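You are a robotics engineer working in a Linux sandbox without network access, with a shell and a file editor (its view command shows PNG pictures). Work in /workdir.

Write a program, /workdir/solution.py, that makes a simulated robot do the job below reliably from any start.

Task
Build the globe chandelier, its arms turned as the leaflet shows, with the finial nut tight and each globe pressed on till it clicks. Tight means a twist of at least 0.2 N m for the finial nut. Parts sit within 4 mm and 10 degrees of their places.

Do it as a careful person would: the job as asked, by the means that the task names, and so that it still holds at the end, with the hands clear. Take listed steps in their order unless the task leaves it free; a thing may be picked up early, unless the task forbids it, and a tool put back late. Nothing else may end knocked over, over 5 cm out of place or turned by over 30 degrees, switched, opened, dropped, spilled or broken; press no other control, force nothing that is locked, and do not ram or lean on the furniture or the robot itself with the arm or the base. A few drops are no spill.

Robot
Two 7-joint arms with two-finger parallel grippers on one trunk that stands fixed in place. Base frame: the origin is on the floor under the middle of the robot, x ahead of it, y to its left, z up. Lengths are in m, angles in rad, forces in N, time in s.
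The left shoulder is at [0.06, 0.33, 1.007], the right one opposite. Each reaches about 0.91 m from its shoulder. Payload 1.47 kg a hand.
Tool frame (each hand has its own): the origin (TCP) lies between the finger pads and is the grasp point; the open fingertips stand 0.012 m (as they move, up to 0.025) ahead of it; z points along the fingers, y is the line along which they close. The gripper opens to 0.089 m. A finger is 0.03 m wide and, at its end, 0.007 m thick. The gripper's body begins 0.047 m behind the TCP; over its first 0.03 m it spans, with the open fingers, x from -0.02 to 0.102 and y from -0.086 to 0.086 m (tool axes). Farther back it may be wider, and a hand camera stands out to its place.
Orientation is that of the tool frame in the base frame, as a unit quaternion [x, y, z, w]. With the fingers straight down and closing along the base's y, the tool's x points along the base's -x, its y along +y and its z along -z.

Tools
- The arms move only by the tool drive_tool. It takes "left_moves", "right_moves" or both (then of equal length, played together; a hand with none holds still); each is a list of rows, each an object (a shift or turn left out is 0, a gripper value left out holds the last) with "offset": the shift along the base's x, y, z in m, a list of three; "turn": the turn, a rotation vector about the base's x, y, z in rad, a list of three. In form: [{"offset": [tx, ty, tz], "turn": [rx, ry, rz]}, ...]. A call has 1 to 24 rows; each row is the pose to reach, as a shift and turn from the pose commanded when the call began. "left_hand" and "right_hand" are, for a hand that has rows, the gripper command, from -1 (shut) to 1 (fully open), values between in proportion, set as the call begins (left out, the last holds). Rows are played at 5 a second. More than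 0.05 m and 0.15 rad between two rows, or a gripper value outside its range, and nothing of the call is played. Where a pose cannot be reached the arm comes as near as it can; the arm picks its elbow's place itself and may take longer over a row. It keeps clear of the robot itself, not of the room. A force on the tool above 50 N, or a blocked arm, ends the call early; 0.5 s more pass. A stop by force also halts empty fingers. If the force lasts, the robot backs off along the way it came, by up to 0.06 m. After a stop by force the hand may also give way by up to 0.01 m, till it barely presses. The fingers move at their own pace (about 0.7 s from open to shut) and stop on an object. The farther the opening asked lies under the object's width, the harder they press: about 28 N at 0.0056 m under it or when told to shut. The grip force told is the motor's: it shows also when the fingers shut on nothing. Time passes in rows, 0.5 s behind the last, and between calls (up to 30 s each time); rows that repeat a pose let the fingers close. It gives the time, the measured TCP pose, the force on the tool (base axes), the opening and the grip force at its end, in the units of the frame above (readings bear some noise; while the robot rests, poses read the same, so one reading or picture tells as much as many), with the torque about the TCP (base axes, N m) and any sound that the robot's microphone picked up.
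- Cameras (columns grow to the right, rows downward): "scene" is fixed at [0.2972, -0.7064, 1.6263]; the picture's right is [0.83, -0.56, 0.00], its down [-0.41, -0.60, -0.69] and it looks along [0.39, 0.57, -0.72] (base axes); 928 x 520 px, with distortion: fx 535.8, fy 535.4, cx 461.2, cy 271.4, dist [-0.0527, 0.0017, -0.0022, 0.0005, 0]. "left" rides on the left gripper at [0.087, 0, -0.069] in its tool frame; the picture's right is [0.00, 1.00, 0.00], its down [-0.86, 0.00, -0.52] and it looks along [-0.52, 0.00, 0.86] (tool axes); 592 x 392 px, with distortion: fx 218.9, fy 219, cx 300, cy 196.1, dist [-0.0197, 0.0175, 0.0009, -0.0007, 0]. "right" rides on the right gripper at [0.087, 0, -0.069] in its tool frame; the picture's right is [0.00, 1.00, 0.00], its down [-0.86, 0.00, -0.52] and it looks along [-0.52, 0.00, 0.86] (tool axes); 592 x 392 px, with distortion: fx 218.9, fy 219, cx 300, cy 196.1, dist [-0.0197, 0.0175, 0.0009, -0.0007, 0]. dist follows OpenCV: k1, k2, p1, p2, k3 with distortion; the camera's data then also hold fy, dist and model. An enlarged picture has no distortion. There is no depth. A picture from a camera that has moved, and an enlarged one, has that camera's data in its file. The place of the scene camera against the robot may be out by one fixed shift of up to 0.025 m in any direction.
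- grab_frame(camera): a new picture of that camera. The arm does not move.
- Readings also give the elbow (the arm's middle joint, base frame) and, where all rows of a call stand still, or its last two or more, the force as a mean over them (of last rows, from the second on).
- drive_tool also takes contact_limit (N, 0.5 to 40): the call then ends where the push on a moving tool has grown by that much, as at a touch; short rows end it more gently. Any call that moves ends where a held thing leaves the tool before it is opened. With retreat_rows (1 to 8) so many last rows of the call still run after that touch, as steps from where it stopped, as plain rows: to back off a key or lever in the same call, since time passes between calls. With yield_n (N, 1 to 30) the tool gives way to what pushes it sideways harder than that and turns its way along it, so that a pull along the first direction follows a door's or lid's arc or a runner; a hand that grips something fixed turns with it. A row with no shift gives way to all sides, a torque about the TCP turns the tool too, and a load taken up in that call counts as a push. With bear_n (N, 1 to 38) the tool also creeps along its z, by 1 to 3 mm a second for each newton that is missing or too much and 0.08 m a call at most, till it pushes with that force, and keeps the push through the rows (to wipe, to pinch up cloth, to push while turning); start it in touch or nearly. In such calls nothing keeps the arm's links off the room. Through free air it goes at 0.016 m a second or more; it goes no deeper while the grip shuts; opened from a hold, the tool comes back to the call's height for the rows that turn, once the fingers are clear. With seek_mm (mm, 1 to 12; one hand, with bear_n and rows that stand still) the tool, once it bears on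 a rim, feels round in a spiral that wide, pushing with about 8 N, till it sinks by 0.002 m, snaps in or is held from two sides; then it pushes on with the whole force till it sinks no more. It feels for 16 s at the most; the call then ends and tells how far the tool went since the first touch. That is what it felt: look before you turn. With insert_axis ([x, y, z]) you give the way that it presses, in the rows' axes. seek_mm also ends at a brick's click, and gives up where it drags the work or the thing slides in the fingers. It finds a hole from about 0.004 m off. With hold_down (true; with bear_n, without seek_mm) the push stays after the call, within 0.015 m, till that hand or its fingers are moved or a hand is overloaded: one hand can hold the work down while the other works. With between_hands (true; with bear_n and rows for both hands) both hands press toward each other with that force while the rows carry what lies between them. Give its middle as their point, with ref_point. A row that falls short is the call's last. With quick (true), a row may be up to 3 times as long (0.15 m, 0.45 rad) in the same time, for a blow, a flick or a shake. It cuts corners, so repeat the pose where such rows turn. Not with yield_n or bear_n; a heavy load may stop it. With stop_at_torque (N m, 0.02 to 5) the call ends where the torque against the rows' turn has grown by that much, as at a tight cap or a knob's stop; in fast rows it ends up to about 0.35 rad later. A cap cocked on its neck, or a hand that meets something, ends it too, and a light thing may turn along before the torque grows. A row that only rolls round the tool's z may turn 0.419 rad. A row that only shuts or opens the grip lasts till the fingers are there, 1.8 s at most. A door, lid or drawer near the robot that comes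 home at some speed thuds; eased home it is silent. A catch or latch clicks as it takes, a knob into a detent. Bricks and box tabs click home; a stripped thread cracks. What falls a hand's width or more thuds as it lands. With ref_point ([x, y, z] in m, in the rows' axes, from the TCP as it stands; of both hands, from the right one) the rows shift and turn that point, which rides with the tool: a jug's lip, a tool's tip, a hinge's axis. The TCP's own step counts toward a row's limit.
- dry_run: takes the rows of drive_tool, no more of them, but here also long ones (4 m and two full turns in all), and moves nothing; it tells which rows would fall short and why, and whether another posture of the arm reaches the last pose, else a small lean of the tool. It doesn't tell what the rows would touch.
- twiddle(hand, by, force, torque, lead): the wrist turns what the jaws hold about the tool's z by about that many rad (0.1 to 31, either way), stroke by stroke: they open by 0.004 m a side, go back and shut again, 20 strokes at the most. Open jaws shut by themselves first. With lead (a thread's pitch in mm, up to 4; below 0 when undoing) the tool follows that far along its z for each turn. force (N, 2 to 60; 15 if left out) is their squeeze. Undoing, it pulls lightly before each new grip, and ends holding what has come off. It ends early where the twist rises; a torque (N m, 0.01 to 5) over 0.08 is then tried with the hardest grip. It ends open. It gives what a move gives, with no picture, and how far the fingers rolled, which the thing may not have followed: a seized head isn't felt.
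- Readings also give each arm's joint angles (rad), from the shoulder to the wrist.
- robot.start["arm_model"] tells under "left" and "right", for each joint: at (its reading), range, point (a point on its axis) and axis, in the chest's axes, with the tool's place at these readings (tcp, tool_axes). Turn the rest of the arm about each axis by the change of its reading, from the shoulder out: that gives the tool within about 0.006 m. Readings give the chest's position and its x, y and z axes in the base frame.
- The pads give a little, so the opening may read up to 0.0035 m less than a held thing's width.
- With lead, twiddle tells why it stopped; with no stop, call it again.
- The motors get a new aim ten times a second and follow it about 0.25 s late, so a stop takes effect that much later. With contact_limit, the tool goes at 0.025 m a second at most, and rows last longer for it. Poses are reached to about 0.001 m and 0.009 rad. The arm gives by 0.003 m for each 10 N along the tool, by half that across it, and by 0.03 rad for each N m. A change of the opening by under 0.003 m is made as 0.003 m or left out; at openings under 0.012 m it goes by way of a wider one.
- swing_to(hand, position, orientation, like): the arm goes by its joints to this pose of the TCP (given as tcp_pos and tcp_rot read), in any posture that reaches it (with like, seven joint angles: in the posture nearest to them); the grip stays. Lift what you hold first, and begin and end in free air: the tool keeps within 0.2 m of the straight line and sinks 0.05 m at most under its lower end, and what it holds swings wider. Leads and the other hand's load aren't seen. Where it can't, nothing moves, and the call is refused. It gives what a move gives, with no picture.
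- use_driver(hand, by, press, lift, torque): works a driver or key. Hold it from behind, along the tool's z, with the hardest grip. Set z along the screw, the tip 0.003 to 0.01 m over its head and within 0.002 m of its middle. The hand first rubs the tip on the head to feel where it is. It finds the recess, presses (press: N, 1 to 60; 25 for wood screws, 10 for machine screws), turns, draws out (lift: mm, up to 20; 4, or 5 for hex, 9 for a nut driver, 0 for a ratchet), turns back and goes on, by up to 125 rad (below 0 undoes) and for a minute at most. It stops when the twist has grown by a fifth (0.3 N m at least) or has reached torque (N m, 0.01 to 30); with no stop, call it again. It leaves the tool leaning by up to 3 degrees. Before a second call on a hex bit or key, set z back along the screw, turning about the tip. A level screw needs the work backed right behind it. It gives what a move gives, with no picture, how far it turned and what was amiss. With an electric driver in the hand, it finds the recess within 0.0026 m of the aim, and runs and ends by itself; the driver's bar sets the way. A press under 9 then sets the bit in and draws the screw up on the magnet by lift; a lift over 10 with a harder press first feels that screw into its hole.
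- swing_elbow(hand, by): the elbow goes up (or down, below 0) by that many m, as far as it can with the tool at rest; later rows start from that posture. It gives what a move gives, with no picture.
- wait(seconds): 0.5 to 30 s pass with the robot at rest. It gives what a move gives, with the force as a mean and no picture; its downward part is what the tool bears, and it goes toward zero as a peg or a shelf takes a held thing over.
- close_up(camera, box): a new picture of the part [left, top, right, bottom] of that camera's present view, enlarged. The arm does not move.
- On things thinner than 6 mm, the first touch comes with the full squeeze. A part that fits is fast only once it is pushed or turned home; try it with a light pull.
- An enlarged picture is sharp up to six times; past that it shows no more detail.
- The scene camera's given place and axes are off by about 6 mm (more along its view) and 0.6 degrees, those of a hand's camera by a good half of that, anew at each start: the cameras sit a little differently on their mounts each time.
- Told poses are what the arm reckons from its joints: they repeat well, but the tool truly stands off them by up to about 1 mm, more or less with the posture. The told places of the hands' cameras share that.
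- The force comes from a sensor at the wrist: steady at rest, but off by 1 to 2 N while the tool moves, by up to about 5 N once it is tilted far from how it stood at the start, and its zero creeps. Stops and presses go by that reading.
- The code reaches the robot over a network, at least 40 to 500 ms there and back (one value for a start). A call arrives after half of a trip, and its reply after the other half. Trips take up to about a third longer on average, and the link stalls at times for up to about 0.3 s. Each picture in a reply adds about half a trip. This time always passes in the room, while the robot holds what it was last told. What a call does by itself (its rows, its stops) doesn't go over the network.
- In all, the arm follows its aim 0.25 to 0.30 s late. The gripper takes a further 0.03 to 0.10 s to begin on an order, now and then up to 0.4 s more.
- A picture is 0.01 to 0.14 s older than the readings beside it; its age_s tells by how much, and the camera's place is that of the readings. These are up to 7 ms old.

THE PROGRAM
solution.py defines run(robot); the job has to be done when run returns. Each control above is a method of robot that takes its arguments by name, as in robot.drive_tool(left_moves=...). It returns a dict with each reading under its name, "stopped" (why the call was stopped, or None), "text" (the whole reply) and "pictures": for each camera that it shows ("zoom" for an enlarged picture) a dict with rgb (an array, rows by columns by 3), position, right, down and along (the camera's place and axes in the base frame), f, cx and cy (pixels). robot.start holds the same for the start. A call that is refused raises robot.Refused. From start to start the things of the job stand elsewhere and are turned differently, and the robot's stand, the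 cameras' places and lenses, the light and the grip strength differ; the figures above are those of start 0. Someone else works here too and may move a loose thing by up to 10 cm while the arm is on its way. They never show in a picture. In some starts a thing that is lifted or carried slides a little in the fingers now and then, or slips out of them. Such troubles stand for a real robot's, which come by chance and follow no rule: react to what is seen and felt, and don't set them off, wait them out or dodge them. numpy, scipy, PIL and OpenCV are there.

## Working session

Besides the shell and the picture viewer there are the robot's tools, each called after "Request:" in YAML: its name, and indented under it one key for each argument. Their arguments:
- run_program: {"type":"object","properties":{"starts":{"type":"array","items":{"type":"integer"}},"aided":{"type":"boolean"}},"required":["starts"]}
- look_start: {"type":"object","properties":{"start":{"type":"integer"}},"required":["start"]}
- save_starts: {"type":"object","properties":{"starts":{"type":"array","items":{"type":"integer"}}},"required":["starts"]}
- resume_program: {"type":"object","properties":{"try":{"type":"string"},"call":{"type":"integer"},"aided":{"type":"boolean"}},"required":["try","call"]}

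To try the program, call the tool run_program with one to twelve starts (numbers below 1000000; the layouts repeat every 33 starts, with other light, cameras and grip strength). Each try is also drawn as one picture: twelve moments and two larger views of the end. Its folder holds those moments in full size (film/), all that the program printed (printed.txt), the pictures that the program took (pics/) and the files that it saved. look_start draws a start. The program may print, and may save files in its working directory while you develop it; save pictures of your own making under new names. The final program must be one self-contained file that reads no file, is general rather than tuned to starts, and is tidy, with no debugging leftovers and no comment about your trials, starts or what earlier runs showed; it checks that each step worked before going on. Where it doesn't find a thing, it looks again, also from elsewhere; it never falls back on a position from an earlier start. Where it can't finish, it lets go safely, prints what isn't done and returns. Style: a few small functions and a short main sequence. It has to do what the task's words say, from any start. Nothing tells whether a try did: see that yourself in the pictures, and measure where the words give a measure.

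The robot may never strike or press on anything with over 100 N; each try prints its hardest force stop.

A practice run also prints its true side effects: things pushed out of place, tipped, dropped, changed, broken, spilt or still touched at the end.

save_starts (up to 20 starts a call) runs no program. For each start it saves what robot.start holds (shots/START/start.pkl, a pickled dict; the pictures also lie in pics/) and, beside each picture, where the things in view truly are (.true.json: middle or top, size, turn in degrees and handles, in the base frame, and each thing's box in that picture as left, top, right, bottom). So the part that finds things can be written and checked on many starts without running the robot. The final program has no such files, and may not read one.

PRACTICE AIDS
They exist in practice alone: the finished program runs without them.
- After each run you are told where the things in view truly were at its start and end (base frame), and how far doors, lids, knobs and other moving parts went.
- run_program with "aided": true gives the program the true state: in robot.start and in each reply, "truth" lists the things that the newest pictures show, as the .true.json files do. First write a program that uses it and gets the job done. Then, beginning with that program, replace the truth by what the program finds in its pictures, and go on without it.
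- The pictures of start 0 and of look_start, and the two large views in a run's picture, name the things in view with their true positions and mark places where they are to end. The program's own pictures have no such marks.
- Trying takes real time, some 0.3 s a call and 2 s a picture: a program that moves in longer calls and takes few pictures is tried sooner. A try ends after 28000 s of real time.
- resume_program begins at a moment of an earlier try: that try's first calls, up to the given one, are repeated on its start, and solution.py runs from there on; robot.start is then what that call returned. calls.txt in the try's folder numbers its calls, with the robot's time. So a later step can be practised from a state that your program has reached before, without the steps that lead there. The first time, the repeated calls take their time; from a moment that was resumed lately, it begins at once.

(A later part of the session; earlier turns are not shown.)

Request:
run_program:
  starts: [82,83,84,85,99,100,101,102,103,104,105,106]
  aided: true

```text
start 82: the program ran to its end; ended at 963 s after 588 calls; force stops 0; side effects: none; picture: runs/025_start82/film.png
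truly, at the start (base frame, m): chandelier stem middle [0.699, 0.023, 0.835], turned -109.0 degrees; long brass arm middle [0.697, 0.329, 0.76], turned 1.0 degrees; spacer sleeve middle [0.574, -0.415, 0.755], turned -93.0 degrees; medium brass arm middle [0.632, 0.415, 0.76], turned 0.0 degrees; spacer sleeve middle [0.665, -0.44, 0.755], turned -98.0 degrees; short brass arm middle [0.618, 0.243, 0.76], turned 13.0 degrees; opal globe middle [0.569, -0.25, 0.775], turned -90.0 degrees; opal globe middle [0.654, -0.25, 0.775], turned -90.0 degrees; opal globe middle [0.739, -0.25, 0.775], turned -90.0 degrees; opal globe middle [0.569, -0.335, 0.775], turned -90.0 degrees; opal globe middle [0.654, -0.335, 0.775], turned -90.0 degrees; opal globe middle [0.739, -0.335, 0.775], turned -90.0 degrees; finial nut middle [0.795, -0.422, 0.753], turned -62.0 degrees; leaflet middle [0.966, -0.252, 0.873], turned -95.0 degrees
truly, at the end (base frame, m): chandelier stem middle [0.571, -0.05, 0.835], turned -80.0 degrees; long brass arm middle [0.571, -0.05, 0.82], turned -79.0 degrees; medium brass arm middle [0.572, -0.05, 0.87], turned -19.0 degrees; spacer sleeve middle [0.572, -0.05, 0.835], turned -94.0 degrees; short brass arm middle [0.571, -0.05, 0.92], turned 41.0 degrees; opal globe middle [0.543, 0.097, 0.849], turned 130.0 degrees; opal globe middle [0.6, -0.198, 0.849], turned -79.0 degrees; opal globe middle [0.463, -0.012, 0.899], turned 162.0 degrees; opal globe middle [0.68, -0.088, 0.899], turned -20.0 degrees; opal globe middle [0.632, 0.002, 0.949], turned 41.0 degrees; finial nut middle [0.571, -0.05, 0.933], turned -70.0 degrees
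169 236s Trying again: the medium arm did not go on.
586 960s The chandelier is built.

start 83: the program ran to its end; ended at 985 s after 541 calls; force stops 0; side effects: none; picture: runs/025_start83/film.png
truly, at the start (base frame, m): chandelier stem middle [0.711, -0.037, 0.835], turned -96.0 degrees; long brass arm middle [0.709, 0.313, 0.76], turned -5.0 degrees; spacer sleeve middle [0.585, -0.429, 0.755], turned -95.0 degrees; medium brass arm middle [0.641, 0.418, 0.76], turned 13.0 degrees; spacer sleeve middle [0.702, -0.409, 0.755], turned -94.0 degrees; short brass arm middle [0.68, 0.228, 0.76], turned 8.0 degrees; opal globe middle [0.569, -0.25, 0.775], turned -90.0 degrees; opal globe middle [0.654, -0.25, 0.775], turned -90.0 degrees; opal globe middle [0.739, -0.25, 0.775], turned -90.0 degrees; opal globe middle [0.569, -0.335, 0.775], turned -90.0 degrees; opal globe middle [0.654, -0.335, 0.775], turned -90.0 degrees; opal globe middle [0.739, -0.335, 0.775], turned -90.0 degrees; finial nut middle [0.7, -0.457, 0.753], turned -105.0 degrees
truly, at the end (base frame, m): chandelier stem middle [0.568, -0.055, 0.835], turned -80.0 degrees; long brass arm middle [0.569, -0.054, 0.82], turned -80.0 degrees; spacer sleeve middle [0.569, -0.054, 0.835], turned -90.0 degrees; medium brass arm middle [0.569, -0.054, 0.87], turned -20.0 degrees; short brass arm middle [0.569, -0.055, 0.92], turned 40.0 degrees; opal globe middle [0.543, 0.093, 0.849], turned 131.0 degrees; opal globe middle [0.594, -0.202, 0.849], turned -80.0 degrees; opal globe middle [0.461, -0.015, 0.899], turned 167.0 degrees; opal globe middle [0.677, -0.094, 0.899], turned 40.0 degrees; opal globe middle [0.63, -0.003, 0.949], turned 46.0 degrees
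539 980s The chandelier is built.

start 84: the program ran to its end; ended at 1060 s after 540 calls; force stops 0; side effects: none; picture: runs/025_start84/film.png
truly, at the start (base frame, m): chandelier stem middle [0.69, 0.025, 0.835], turned -55.0 degrees; long brass arm middle [0.681, 0.301, 0.76], turned 2.0 degrees; spacer sleeve middle [0.625, -0.46, 0.755], turned -95.0 degrees; medium brass arm middle [0.785, 0.395, 0.76], turned -4.0 degrees; spacer sleeve middle [0.669, -0.444, 0.755], turned -99.0 degrees; short brass arm middle [0.66, 0.182, 0.76], turned 4.0 degrees; opal globe middle [0.569, -0.25, 0.775], turned -90.0 degrees; opal globe middle [0.654, -0.25, 0.775], turned -90.0 degrees; opal globe middle [0.739, -0.25, 0.775], turned -90.0 degrees; opal globe middle [0.569, -0.335, 0.775], turned -90.0 degrees; opal globe middle [0.654, -0.335, 0.775], turned -90.0 degrees; opal globe middle [0.739, -0.335, 0.775], turned -90.0 degrees; finial nut middle [0.711, -0.417, 0.753], turned -91.0 degrees
truly, at the end (base frame, m): chandelier stem middle [0.578, -0.051, 0.835], turned -20.0 degrees; long brass arm middle [0.578, -0.052, 0.82], turned -81.0 degrees; spacer sleeve middle [0.579, -0.051, 0.835], turned 150.0 degrees; medium brass arm middle [0.578, -0.052, 0.87], turned -21.0 degrees; spacer sleeve middle [0.579, -0.052, 0.885], turned 135.0 degrees; short brass arm middle [0.578, -0.051, 0.92], turned -142.0 degrees; opal globe middle [0.554, 0.097, 0.849], turned 134.0 degrees; opal globe middle [0.602, -0.2, 0.849], turned -80.0 degrees; opal globe middle [0.471, -0.01, 0.899], turned 155.0 degrees; opal globe middle [0.685, -0.093, 0.899], turned 39.0 degrees; opal globe middle [0.515, -0.101, 0.949], turned -124.0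 degrees; opal globe middle [0.641, -0.002, 0.949], turned 41.0 degrees; finial nut middle [0.578, -0.051, 0.933], turned -110.0 degrees
538 1055s The chandelier is built.

start 85: the program ran to its end; ended at 1103 s after 548 calls; force stops 0; side effects: none; picture: runs/025_start85/film.png
truly, at the start (base frame, m): chandelier stem middle [0.748, -0.014, 0.835], turned -75.0 degrees; long brass arm middle [0.677, 0.312, 0.76], turned -7.0 degrees; spacer sleeve middle [0.665, -0.464, 0.755], turned -74.0 degrees; medium brass arm middle [0.706, 0.414, 0.76], turned 4.0 degrees; spacer sleeve middle [0.555, -0.44, 0.755], turned -128.0 degrees; short brass arm middle [0.701, 0.183, 0.76], turned -12.0 degrees; opal globe middle [0.569, -0.25, 0.775], turned -90.0 degrees; opal globe middle [0.654, -0.25, 0.775], turned -90.0 degrees; opal globe middle [0.739, -0.25, 0.775], turned -90.0 degrees; opal globe middle [0.569, -0.335, 0.775], turned -90.0 degrees; opal globe middle [0.654, -0.335, 0.775], turned -90.0 degrees; opal globe middle [0.739, -0.335, 0.775], turned -90.0 degrees; finial nut middle [0.711, -0.425, 0.753], turned -85.0 degrees
truly, at the end (base frame, m): chandelier stem middle [0.567, -0.051, 0.835], turned -79.0 degrees; long brass arm middle [0.567, -0.051, 0.82], turned -79.0 degrees; medium brass arm middle [0.567, -0.051, 0.87], turned -19.0 degrees; spacer sleeve middle [0.568, -0.051, 0.885], turned -118.0 degrees; short brass arm middle [0.567, -0.051, 0.92], turned 40.0 degrees; opal globe middle [0.538, 0.096, 0.849], turned 130.0 degrees; opal globe middle [0.596, -0.198, 0.849], turned -80.0 degrees; opal globe middle [0.459, -0.013, 0.899], turned 162.0 degrees; opal globe middle [0.675, -0.089, 0.899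], turned 10.0 degrees; opal globe middle [0.506, -0.102, 0.949], turned -124.0 degrees; opal globe middle [0.628, 0.001, 0.949], turned 102.0 degrees; finial nut middle [0.567, -0.051, 0.933], turned -91.0 degrees
546 1098s The chandelier is built.

start 99: the program ran to its end; ended at 998 s after 570 calls; force stops 0; side effects: none; picture: runs/025_start99/film.png
truly, at the start (base frame, m): chandelier stem middle [0.739, 0.041, 0.835], turned -73.0 degrees; long brass arm middle [0.69, 0.315, 0.76], turned -2.0 degrees; spacer sleeve middle [0.576, -0.455, 0.755], turned -101.0 degrees; medium brass arm middle [0.728, 0.425, 0.76], turned 7.0 degrees; spacer sleeve middle [0.71, -0.396, 0.755], turned -92.0 degrees; short brass arm middle [0.673, 0.242, 0.76], turned 8.0 degrees; opal globe middle [0.569, -0.25, 0.775], turned -90.0 degrees; opal globe middle [0.654, -0.25, 0.775], turned -90.0 degrees; opal globe middle [0.739, -0.25, 0.775], turned -90.0 degrees; opal globe middle [0.569, -0.335, 0.775], turned -90.0 degrees; opal globe middle [0.654, -0.335, 0.775], turned -90.0 degrees; opal globe middle [0.739, -0.335, 0.775], turned -90.0 degrees; finial nut middle [0.758, -0.461, 0.753], turned -103.0 degrees
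truly, at the end (base frame, m): chandelier stem middle [0.571, -0.05, 0.835], turned -80.0 degrees; long brass arm middle [0.571, -0.05, 0.82], turned -80.0 degrees; spacer sleeve middle [0.571, -0.049, 0.835], turned -96.0 degrees; medium brass arm middle [0.571, -0.05, 0.87], turned -20.0 degrees; spacer sleeve middle [0.572, -0.05, 0.885], turned 98.0 degrees; short brass arm middle [0.571, -0.05, 0.92], turned 40.0 degrees; opal globe middle [0.546, 0.098, 0.849], turned 130.0 degrees; opal globe middle [0.596, -0.198, 0.849], turned -81.0 degrees; opal globe middle [0.463, -0.01, 0.899], turned -169.0 degrees; opal globe middle [0.679, -0.09, 0.899], turned 42.0 degrees; opal globe middle [0.633, 0.002, 0.949], turned 103.0 degrees
230 345s Trying again: the finial nut is not in the fingers.
568 994s The chandelier is built.

start 100: the program ran to its end; ended at 964 s after 533 calls; force stops 0; side effects: none; picture: runs/025_start100/film.png
truly, at the start (base frame, m): chandelier stem middle [0.674, -0.006, 0.835], turned -57.0 degrees; long brass arm middle [0.706, 0.303, 0.76], turned -5.0 degrees; spacer sleeve middle [0.586, -0.407, 0.755], turned -86.0 degrees; medium brass arm middle [0.686, 0.415, 0.76], turned -11.0 degrees; spacer sleeve middle [0.65, -0.431, 0.755], turned -60.0 degrees; short brass arm middle [0.696, 0.203, 0.76], turned -3.0 degrees; opal globe middle [0.569, -0.25, 0.775], turned -90.0 degrees; opal globe middle [0.654, -0.25, 0.775], turned -90.0 degrees; opal globe middle [0.739, -0.25, 0.775], turned -90.0 degrees; opal globe middle [0.569, -0.335, 0.775], turned -90.0 degrees; opal globe middle [0.654, -0.335, 0.775], turned -90.0 degrees; opal globe middle [0.739, -0.337, 0.775], turned -87.0 degrees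; finial nut middle [0.726, -0.424, 0.753], turned -87.0 degrees
truly, at the end (base frame, m): chandelier stem middle [0.571, -0.05, 0.835], turned -20.0 degrees; long brass arm middle [0.571, -0.05, 0.82], turned -80.0 degrees; spacer sleeve middle [0.571, -0.051, 0.885], turned -75.0 degrees; medium brass arm middle [0.571, -0.05, 0.87], turned -21.0 degrees; spacer sleeve middle [0.57, -0.051, 0.835], turned -110.0 degrees; short brass arm middle [0.571, -0.05, 0.92], turned 40.0 degrees; opal globe middle [0.546, 0.098, 0.849], turned 130.0 degrees; opal globe middle [0.596, -0.198, 0.849], turned -80.0 degrees; opal globe middle [0.463, -0.009, 0.899], turned 161.0 degrees; opal globe middle [0.678, -0.091, 0.899], turned 40.0 degrees; opal globe middle [0.509, -0.102, 0.949], turned -124.0 degrees; opal globe middle [0.632, 0.001, 0.949], turned 43.0 degrees; finial nut middle [0.571, -0.05, 0.933], turned -99.0 degrees
531 960s The chandelier is built.

start 101: the program ran to its end; ended at 1083 s after 529 calls; force stops 0; side effects: none; picture: runs/025_start101/film.png
truly, at the start (base frame, m): chandelier stem middle [0.7, -0.043, 0.835], turned -89.0 degrees; long brass arm middle [0.749, 0.302, 0.76], turned 3.0 degrees; spacer sleeve middle [0.537, -0.406, 0.755], turned -80.0 degrees; medium brass arm middle [0.697, 0.417, 0.76], turned 11.0 degrees; spacer sleeve middle [0.603, -0.448, 0.755], turned -90.0 degrees; short brass arm middle [0.748, 0.165, 0.76], turned 2.0 degrees; opal globe middle [0.569, -0.25, 0.775], turned -90.0 degrees; opal globe middle [0.654, -0.25, 0.775], turned -90.0 degrees; opal globe middle [0.739, -0.25, 0.775], turned -90.0 degrees; opal globe middle [0.569, -0.335, 0.775], turned -90.0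 degrees; opal globe middle [0.654, -0.335, 0.775], turned -90.0 degrees; opal globe middle [0.739, -0.335, 0.775], turned -90.0 degrees; finial nut middle [0.726, -0.449, 0.753], turned -64.0 degrees
truly, at the end (base frame, m): chandelier stem middle [0.567, -0.055, 0.835], turned -80.0 degrees; long brass arm middle [0.567, -0.055, 0.82], turned -81.0 degrees; medium brass arm middle [0.567, -0.055, 0.87], turned -21.0 degrees; spacer sleeve middle [0.567, -0.055, 0.835], turned -81.0 degrees; short brass arm middle [0.567, -0.055, 0.92], turned 40.0 degrees; opal globe middle [0.543, 0.093, 0.849], turned 100.0 degrees; opal globe middle [0.592, -0.203, 0.849], turned -86.0 degrees; opal globe middle [0.46, -0.014, 0.899], turned -160.0 degrees; opal globe middle [0.675, -0.095, 0.899], turned 39.0 degrees; opal globe middle [0.506, -0.106, 0.949], turned -121.0 degrees; opal globe middle [0.629, -0.003, 0.949], turned 40.0 degrees; finial nut middle [0.567, -0.055, 0.933], turned -74.0 degrees
527 1078s The chandelier is built.

start 102: the program ran to its end; ended at 1015 s after 555 calls; force stops 0; side effects: none; picture: runs/025_start102/film.png
truly, at the start (base frame, m): chandelier stem middle [0.673, -0.019, 0.835], turned -83.0 degrees; long brass arm middle [0.754, 0.291, 0.76], turned 1.0 degrees; spacer sleeve middle [0.592, -0.413, 0.755], turned -116.0 degrees; medium brass arm middle [0.666, 0.382, 0.76], turned 18.0 degrees; spacer sleeve middle [0.72, -0.427, 0.755], turned -92.0 degrees; short brass arm middle [0.739, 0.149, 0.76], turned -32.0 degrees; opal globe middle [0.57, -0.249, 0.775], turned -86.0 degrees; opal globe middle [0.654, -0.25, 0.775], turned -90.0 degrees; opal globe middle [0.739, -0.25, 0.775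], turned -90.0 degrees; opal globe middle [0.569, -0.337, 0.775], turned -85.0 degrees; opal globe middle [0.654, -0.335, 0.775], turned -90.0 degrees; opal globe middle [0.738, -0.337, 0.775], turned -91.0 degrees; finial nut middle [0.766, -0.453, 0.753], turned -105.0 degrees
truly, at the end (base frame, m): chandelier stem middle [0.569, -0.051, 0.835], turned -79.0 degrees; long brass arm middle [0.569, -0.051, 0.82], turned -79.0 degrees; medium brass arm middle [0.569, -0.051, 0.87], turned -20.0 degrees; spacer sleeve middle [0.569, -0.05, 0.835], turned -135.0 degrees; short brass arm middle [0.569, -0.051, 0.92], turned 39.0 degrees; opal globe middle [0.54, 0.096, 0.849], turned 165.0 degrees; opal globe middle [0.598, -0.198, 0.849], turned -79.0 degrees; opal globe middle [0.461, -0.011, 0.899], turned 162.0 degrees; opal globe middle [0.677, -0.09, 0.899], turned 45.0 degrees; opal globe middle [0.631, -0.001, 0.949], turned 40.0 degrees
553 1011s The chandelier is built.

start 103: the program ran to its end; ended at 982 s after 529 calls; force stops 0; side effects: none; picture: runs/025_start103/film.png
truly, at the start (base frame, m): chandelier stem middle [0.694, 0.026, 0.835], turned -72.0 degrees; long brass arm middle [0.752, 0.324, 0.76], turned -1.0 degrees; spacer sleeve middle [0.571, -0.409, 0.755], turned -77.0 degrees; medium brass arm middle [0.656, 0.418, 0.76], turned 16.0 degrees; spacer sleeve middle [0.645, -0.401, 0.755], turned -95.0 degrees; short brass arm middle [0.763, 0.199, 0.76], turned 14.0 degrees; opal globe middle [0.569, -0.25, 0.775], turned -90.0 degrees; opal globe middle [0.654, -0.249, 0.775], turned -97.0 degrees; opal globe middle [0.739, -0.25, 0.775], turned -90.0 degrees; opal globe middle [0.569, -0.335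, 0.775], turned -90.0 degrees; opal globe middle [0.654, -0.335, 0.775], turned -90.0 degrees; opal globe middle [0.739, -0.335, 0.775], turned -90.0 degrees; finial nut middle [0.727, -0.427, 0.753], turned -67.0 degrees
truly, at the end (base frame, m): chandelier stem middle [0.578, -0.048, 0.835], turned -80.0 degrees; long brass arm middle [0.578, -0.048, 0.82], turned -80.0 degrees; medium brass arm middle [0.578, -0.049, 0.87], turned -20.0 degrees; short brass arm middle [0.578, -0.048, 0.92], turned 40.0 degrees; opal globe middle [0.552, 0.099, 0.849], turned 130.0 degrees; opal globe middle [0.604, -0.196, 0.849], turned -87.0 degrees; opal globe middle [0.47, -0.01, 0.899], turned 161.0 degrees; opal globe middle [0.686, -0.087, 0.899], turned -21.0 degrees; opal globe middle [0.517, -0.1, 0.949], turned 175.0 degrees; opal globe middle [0.639, 0.003, 0.949], turned 40.0 degrees; finial nut middle [0.578, -0.048, 0.933], turned -76.0 degrees
527 977s The chandelier is built.

start 104: the program ran to its end; ended at 951 s after 546 calls; force stops 0; side effects: none; picture: runs/025_start104/film.png
truly, at the start (base frame, m): chandelier stem middle [0.737, 0.005, 0.835], turned -77.0 degrees; long brass arm middle [0.754, 0.306, 0.76], turned -1.0 degrees; spacer sleeve middle [0.549, -0.448, 0.755], turned -65.0 degrees; medium brass arm middle [0.668, 0.429, 0.76], turned 22.0 degrees; spacer sleeve middle [0.729, -0.403, 0.755], turned -81.0 degrees; short brass arm middle [0.677, 0.204, 0.76], turned -16.0 degrees; opal globe middle [0.569, -0.25, 0.775], turned -90.0 degrees; opal globe middle [0.654, -0.25, 0.775], turned -90.0 degrees; opal globe middle [0.739, -0.25, 0.775], turned -90.0 degrees; opal globe middle [0.569, -0.335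, 0.775], turned -90.0 degrees; opal globe middle [0.654, -0.335, 0.775], turned -90.0 degrees; opal globe middle [0.739, -0.335, 0.775], turned -90.0 degrees; finial nut middle [0.736, -0.461, 0.753], turned -88.0 degrees
truly, at the end (base frame, m): chandelier stem middle [0.571, -0.052, 0.835], turned -79.0 degrees; long brass arm middle [0.571, -0.052, 0.82], turned -79.0 degrees; spacer sleeve middle [0.572, -0.052, 0.835], turned -59.0 degrees; medium brass arm middle [0.571, -0.052, 0.87], turned -19.0 degrees; short brass arm middle [0.571, -0.052, 0.92], turned 41.0 degrees; opal globe middle [0.542, 0.095, 0.849], turned 131.0 degrees; opal globe middle [0.601, -0.199, 0.849], turned -80.0 degrees; opal globe middle [0.463, -0.014, 0.899], turned 161.0 degrees; opal globe middle [0.68, -0.09, 0.899], turned 10.0 degrees; opal globe middle [0.511, -0.104, 0.949], turned -124.0 degrees; opal globe middle [0.632, 0.0, 0.949], turned 41.0 degrees; finial nut middle [0.571, -0.052, 0.933], turned -97.0 degrees
544 946s The chandelier is built.

start 105: the program ran to its end; ended at 989 s after 546 calls; force stops 1, the hardest at 50 N; side effects: none; picture: runs/025_start105/film.png
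truly, at the start (base frame, m): chandelier stem middle [0.709, -0.031, 0.835], turned -84.0 degrees; long brass arm middle [0.689, 0.302, 0.76], turned -3.0 degrees; spacer sleeve middle [0.704, -0.473, 0.755], turned -70.0 degrees; medium brass arm middle [0.633, 0.391, 0.76], turned 14.0 degrees; spacer sleeve middle [0.651, -0.46, 0.755], turned -85.0 degrees; short brass arm middle [0.603, 0.182, 0.76], turned -9.0 degrees; opal globe middle [0.569, -0.25, 0.775], turned -90.0 degrees; opal globe middle [0.654, -0.25, 0.775], turned -90.0 degrees; opal globe middle [0.739, -0.25, 0.775], turned -90.0 degrees; opal globe middle [0.569, -0.335, 0.775], turned -90.0 degrees; opal globe middle [0.654, -0.335, 0.775], turned -90.0 degrees; opal globe middle [0.739, -0.335, 0.775], turned -90.0 degrees; finial nut middle [0.825, -0.329, 0.753], turned -99.0 degrees
truly, at the end (base frame, m): chandelier stem middle [0.571, -0.053, 0.835], turned -80.0 degrees; long brass arm middle [0.571, -0.053, 0.82], turned -80.0 degrees; medium brass arm middle [0.571, -0.053, 0.87], turned -20.0 degrees; spacer sleeve middle [0.57, -0.053, 0.835], turned -126.0 degrees; short brass arm middle [0.571, -0.053, 0.92], turned -140.0 degrees; opal globe middle [0.545, 0.095, 0.849], turned 130.0 degrees; opal globe middle [0.596, -0.201, 0.849], turned -80.0 degrees; opal globe middle [0.463, -0.014, 0.899], turned 160.0 degrees; opal globe middle [0.679, -0.093, 0.899], turned 39.0 degrees; opal globe middle [0.632, -0.002, 0.949], turned 40.0 degrees
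544 985s The chandelier is built.

start 106: the program ran to its end; ended at 1044 s after 559 calls; force stops 0; side effects: none; picture: runs/025_start106/film.png
truly, at the start (base frame, m): chandelier stem middle [0.7, 0.038, 0.835], turned -102.0 degrees; long brass arm middle [0.697, 0.312, 0.76], turned 4.0 degrees; spacer sleeve middle [0.582, -0.442, 0.755], turned -81.0 degrees; medium brass arm middle [0.661, 0.413, 0.76], turned -12.0 degrees; spacer sleeve middle [0.665, -0.412, 0.755], turned -59.0 degrees; short brass arm middle [0.707, 0.227, 0.76], turned 12.0 degrees; opal globe middle [0.569, -0.25, 0.775], turned -90.0 degrees; opal globe middle [0.654, -0.25, 0.775], turned -90.0 degrees; opal globe middle [0.739, -0.25, 0.775], turned -90.0 degrees; opal globe middle [0.569, -0.335, 0.775], turned -90.0 degrees; opal globe middle [0.654, -0.335, 0.775], turned -90.0 degrees; opal globe middle [0.739, -0.335, 0.775], turned -90.0 degrees; finial nut middle [0.738, -0.427, 0.753], turned -117.0 degrees
truly, at the end (base frame, m): chandelier stem middle [0.572, -0.049, 0.835], turned -80.0 degrees; long brass arm middle [0.572, -0.049, 0.82], turned -80.0 degrees; spacer sleeve middle [0.571, -0.049, 0.835], turned -64.0 degrees; medium brass arm middle [0.572, -0.049, 0.87], turned -21.0 degrees; short brass arm middle [0.572, -0.049, 0.92], turned 39.0 degrees; opal globe middle [0.546, 0.099, 0.849], turned 131.0 degrees; opal globe middle [0.598, -0.197, 0.849], turned -80.0 degrees; opal globe middle [0.464, -0.009, 0.899], turned 161.0 degrees; opal globe middle [0.679, -0.089, 0.899], turned 42.0 degrees; opal globe middle [0.633, 0.001, 0.949], turned 101.0 degrees; finial nut middle [0.572, -0.049, 0.933], turned -125.0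 degrees
211 348s Trying again: the short arm is not in the fingers.
557 1040s The chandelier is built.
```

```bash
cd /workdir
python dev/margins.py 025 2>&1 | cut -c1-220 | tail -60; cat dev/build.sh
```

```text
82 click 18 19 18 18 20 20 | pull 0.2/-8.5N | rolled 34 | maxF 15 {} OOR 0
83 click 17 19 20 19 20 19 | pull 0.1/-7.8N | rolled 34 | maxF 14 {} OOR 0
84 click 16 17 20 20 16 19 | pull 0.1/-5.9N | rolled 38 | maxF 16 {} OOR 0
85 click 19 16 20 20 19 20 | pull 0.1/-6.4N | rolled 34 | maxF 15 {} OOR 0
99 click 16 19 20 18 16 17 | pull 0.0/-7.4N | rolled 35 | maxF 15 {} OOR 0
100 click 18 19 18 19 16 17 | pull 0.0/-5.8N | rolled 34 | maxF 11 {} OOR 0
101 click 16 15 18 18 19 18 | pull 0.1/-7.2N | rolled 34 | maxF 16 {} OOR 0
102 click 17 20 21 20 19 19 | pull 0.0/-4.9N | rolled 35 | maxF 15 {} OOR 0
103 click 18 20 18 19 19 20 | pull 0.0/-10.2N | rolled 34 | maxF 14 {} OOR 0
104 click 18 17 18 19 20 17 | pull 0.1/-7.7N | rolled 34 | maxF 15 {} OOR 0
105 click 16 19 19 19 16 19 | pull 0.0/-7.6N | rolled 34 | maxF 12 {} OOR 0
106 click 18 19 18 18 18 20 | pull 0.1/-6.3N | rolled 35 | maxF 14 {} OOR 0
bring_stem stem              n 24 med 0.82 low 
calibrate stem               n 96 med 0.88 low 
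check_hold finial nut        n 12 med 0.96 low 
check_hold globe             n 72 med 0.99 low 
check_hold long arm          n 18 med 0.85 low 
check_hold medium arm        n 24 med 0.80 low 
check_hold short arm         n 12 med 0.79 low 
check_hold sleeve            n 24 med 1.00 low 
find finial nut              n 17 med 1.00 low 
find globe                   n105 med 1.00 low 0.15(104:387) 0.17(104:418) 0.23(100:373) 0.23(85:385) 0.24(85:417)
find long arm                n 17 med 0.92 low 0.04(85:69) 0.21(84:67) 0.33(85:67) 0.40(84:69) 0.42(106:64)
find medium arm              n 12 med 0.92 low 
find short arm               n 13 med 0.89 low 
find sleeve                  n 24 med 0.98 low 
find stem                    n 12 med 0.92 low 
seen_on_seat finial nut      n 12 med 0.96 low 
seen_on_seat globe           n 72 med 1.00 low 
seen_on_seat long arm        n 12 med 0.67 low 0.62(104:108) 0.62(106:94) 0.62(84:98) 0.64(103:92) 0.65(100:92)
seen_on_seat medium arm      n 12 med 0.73 low 0.67(84:164) 0.69(106:161)
seen_on_seat short arm       n 12 med 0.88 low 
seen_on_seat sleeve          n 24 med 0.80 low 
sight socket                 n 72 med 0.96 low 
sight stem                   n 73 med 0.89 low 
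take finial nut              n 17 med 1.00 low 
take globe                   n 72 med 1.00 low 
take long arm                n 12 med 0.91 low 
take medium arm              n 12 med 0.91 low 
take short arm               n 13 med 0.90 low 
take sleeve                  n 24 med 0.99 low 
touch_globe globe            n 72 med 1.00 low 
#!/bin/bash
# build.sh [dev]
cd /workdir; cat src/*.py > solution.py; [ "$1" = dev ] && cat dev/wrap.py >> solution.py; python -m py_compile solution.py && wc -l solution.py
```

View /workdir/runs/025_start83/film.png

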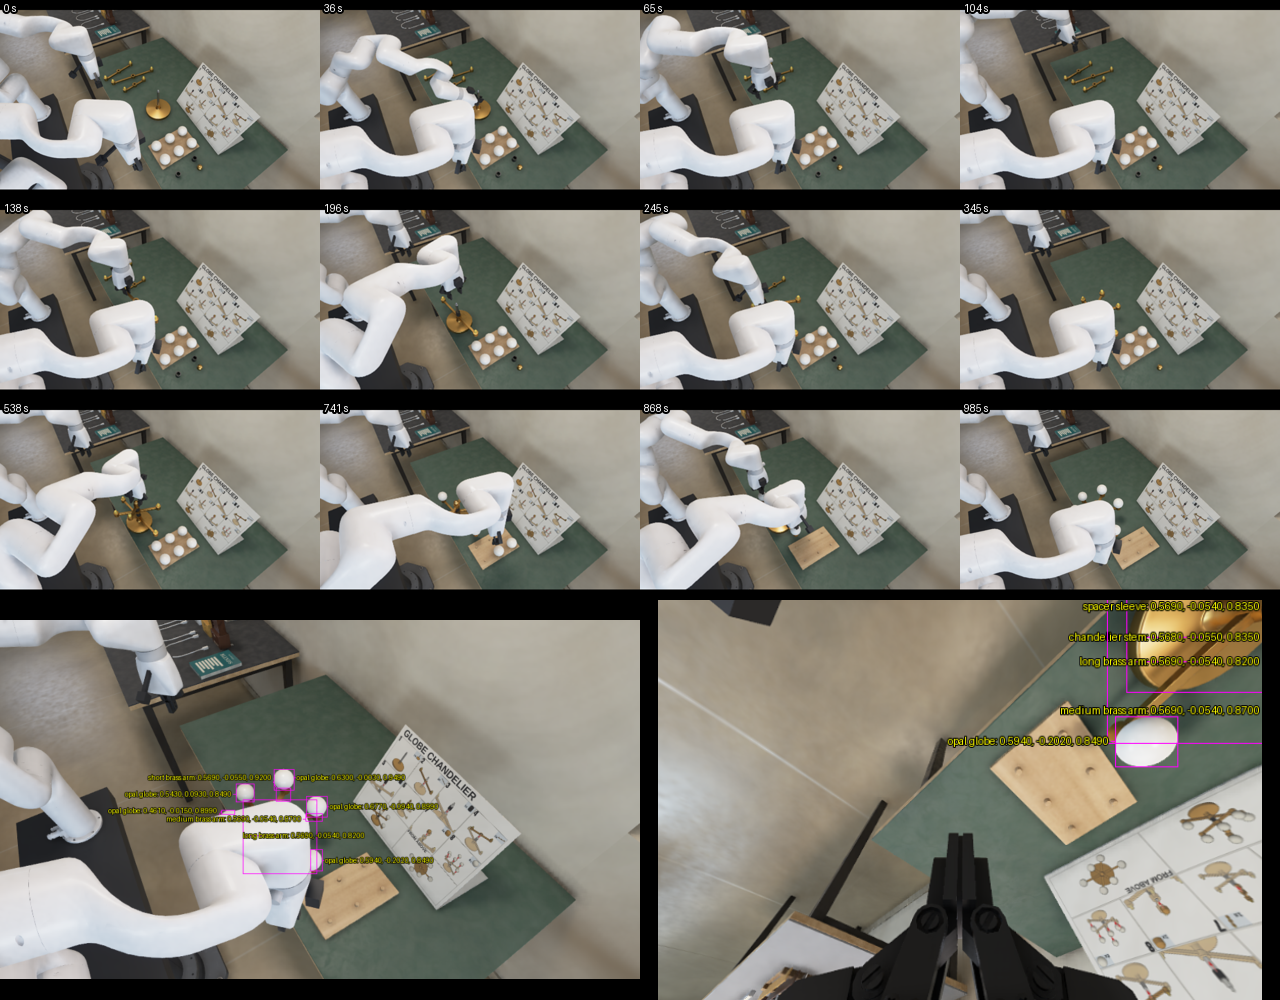

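```bash
cd /workdir; ls runs/025_start83 | head -20; grep -n -i "twiddle" runs/025_start83/calls.txt | cut -c1-400; tail -22 runs/025_start83/calls.txt | cut -c1-260; ls runs/025_start83/pics | wc -l; ls runs/025_start83/pics | tail -8; ls runs/025_start83/film
```

```text
calls.txt
film
film.png
fits.pkl
log.txt
pics
printed.txt
solution.py
255:255 443.2 s twiddle
257:257 504.0 s twiddle
259:259 538.0 s twiddle
520 957.0 s drive_tool
521 957.9 s drive_tool
522 958.8 s drive_tool
523 959.9 s drive_tool
524 960.9 s drive_tool
525 961.8 s drive_tool
526 966.1 s drive_tool
527 966.3 s close_up
528 967.4 s drive_tool
529 970.0 s drive_tool
530 970.9 s drive_tool
531 971.8 s drive_tool
532 972.8 s drive_tool
533 973.7 s drive_tool
534 974.6 s drive_tool
535 975.5 s drive_tool
536 976.4 s drive_tool
537 977.3 s drive_tool
538 978.4 s drive_tool
539 979.7 s drive_tool
540 980.6 s drive_tool
541 984.5 s drive_tool
260
526_zoom.json
526_zoom.png
544_zoom.json
544_zoom.png
562_zoom.json
562_zoom.png
578_zoom.json
578_zoom.png
00_0s.png
01_36s.png
02_65s.png
03_104s.png
04_138s.png
05_196s.png
06_245s.png
07_345s.png
08_538s.png
09_741s.png
10_868s.png
11_985s.png
```

```bash
cd /workdir; cat dev/wrap.py
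```

```text
# ---- development wrapper
import builtins, pickle, time as _time, sys as _sys, traceback as _tb
np.set_printoptions(precision=4, suppress=True, linewidth=250)
_log = open('log.txt', 'w'); _fits = open('fits.pkl', 'wb'); _st = {'n': 0, 't': 0, 'truth': []}
def _L(*a): builtins.print('%d %.0fs' % (_st['n'], _st['t']), *a, file=_log, flush=True)
def print(*a):
    _L('PRINT', *a); builtins.print('%d %.0fs' % (_st['n'], _st['t']), *[('%.4f' % x if isinstance(x, float) else str(x)[:90]) for x in a])
def _txt(p):
    r = Rotation.from_matrix(p[:3, :3]); y = bearing(p[:3, 0]); l = np.degrees(Rotation.from_matrix(turn(-y * UP) @ p[:3, :3]).as_rotvec())
    return '(%.4f %.4f %.4f y%.1f r%.1f p%.1f)' % (*p[:3, 3], y / DEG, l[0], l[1])
class _Proxy:
    def __init__(s, r): s._r = r; s.start = r.start; s.Refused = r.Refused
    def __getattr__(s, name):
        f = getattr(s._r, name)
        def call(**k):
            _st['n'] += 1
            try: r = f(**k)
            except s.Refused as e: _L('REFUSED', name, e); raise
            _st['t'] = r.get('time_s', _st['t'])
            if r.get('pictures'):
                _st['truth'] = r.get('truth', [])
                for p in r['pictures'].values(): p['id'] = _st['n']
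            else:
                h = k.get('hand') or ('left' if 'left_moves' in k else 'right'); c = _sys._getframe(1); cs = []
                while c and c.f_code.co_name not in ('persist', 'run'):
                    if c.f_code.co_name not in ('call', 'order', 'drive', 'move', 'go', 'nudge'): cs.append(c.f_code.co_name)
                    c = c.f_back
                T = pose(r[h + '_tcp_pos'], Rotation.from_quat(r[h + '_tcp_rot']).as_rotvec()); l, y = attitude(T)
                ex = {a: b for a, b in r.items() if not a.startswith(('left_', 'right_', 'chest', 'text', 'truth', 'pictures', 'time_s', 'stopped', 'arm_model')) and 'joints allow' not in a}
                _L(' ', h[0], '<'.join(cs[:2]), T[:3, 3], 'y%.0f l%.1f' % (y / DEG, norm(l) / DEG), 'F', r[h + '_contact_force'], 'T', r[h + '_ft_torque'], 'g', r[h + '_finger_gap'], 'q %.1f %.1f %.1f' % tuple(np.array(r[h + '_joint angles'])[[0, 1, 6]]),
                   ('STOP ' + r['stopped'][:130]) if r['stopped'] else '', str(ex)[:260] if ex else '')
            return r
        return call
_fit, _refine, _spot, _run = fit, refine, spot, run
def _dump(kind, views, *a):
    pickle.dump((kind, [({k: v for k, v in w.picture.items() if k != 'rgb'}, w.fix, cv2.imencode('.png', w.hidden)[1]) for w in views], *a), _fits); _fits.flush()
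def fit(views, shape, place, span, spread):
    out = _fit(views, shape, place, span, spread); p, q = out; c = _sys._getframe(1); part = c.f_locals.get('part', STEM)
    if 'parts' in c.f_locals: part = c.f_locals['parts'][0]
    while c.f_code.co_name in ('measure', 'locate', 'fits', '<listcomp>'): c = c.f_back
    who = c.f_code.co_name.replace('sightings', 'find'); key = {'long arm': 'long', 'medium arm': 'medium', 'short arm': 'short', 'finial nut': 'nut'}.get(part.name, part.name)
    _dump('fit', views, (part.name, who), [p.astype('f') for p in shape], place, span, spread, out)
    ts = [t for t in _st['truth'] if key in t['name']]; tr = ''
    if ts:
        t = min(ts, key=lambda t: norm(np.array(t['centre']) - p[:3, 3])); tr = 'truth %s z%.3f y%.0f t%s' % (t['centre'][:2], t['foot_top_z'][0], t['yaw'], t['tilt'])
    _L('FIT', who, part.name, [v.picture['id'] for v in views], _txt(p), 'q%.2f' % q, 'FAIL' if q < MATCH else '', 'd', ((inv(place) @ p)[:3, 3] * 1000).round(1), tr); return out
def refine(views, shape, place, x, spread, widths=(5, 3, 2, 1.5, 1.5)):
    out = _refine(views, shape, place, x, spread, widths)
    if _sys._getframe(1).f_code.co_name == 'calibrate':
        _dump('cal', views, ('stem', 'cal'), [p.astype('f') for p in shape], place, x, spread, out)
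        _L('CAL', [v.picture['id'] for v in views][:1], (out[0] * np.tile(np.repeat([1000, 1 / DEG], 3), 2)).round(2), np.round(out[1], 2))
    return out
def spot(view, part):
    out = _spot(view, part); _dump('spot', [view], (part.name, 'spot'), out); _L('SPOT', part.name, ['%.3f %.3f %.0f' % (*p[:2, 3], bearing(p[:3, 0]) / DEG) for p in out]); return out
def run(robot):
    try: _run(_Proxy(robot))
    except Exception: _L(_tb.format_exc()); raise
```

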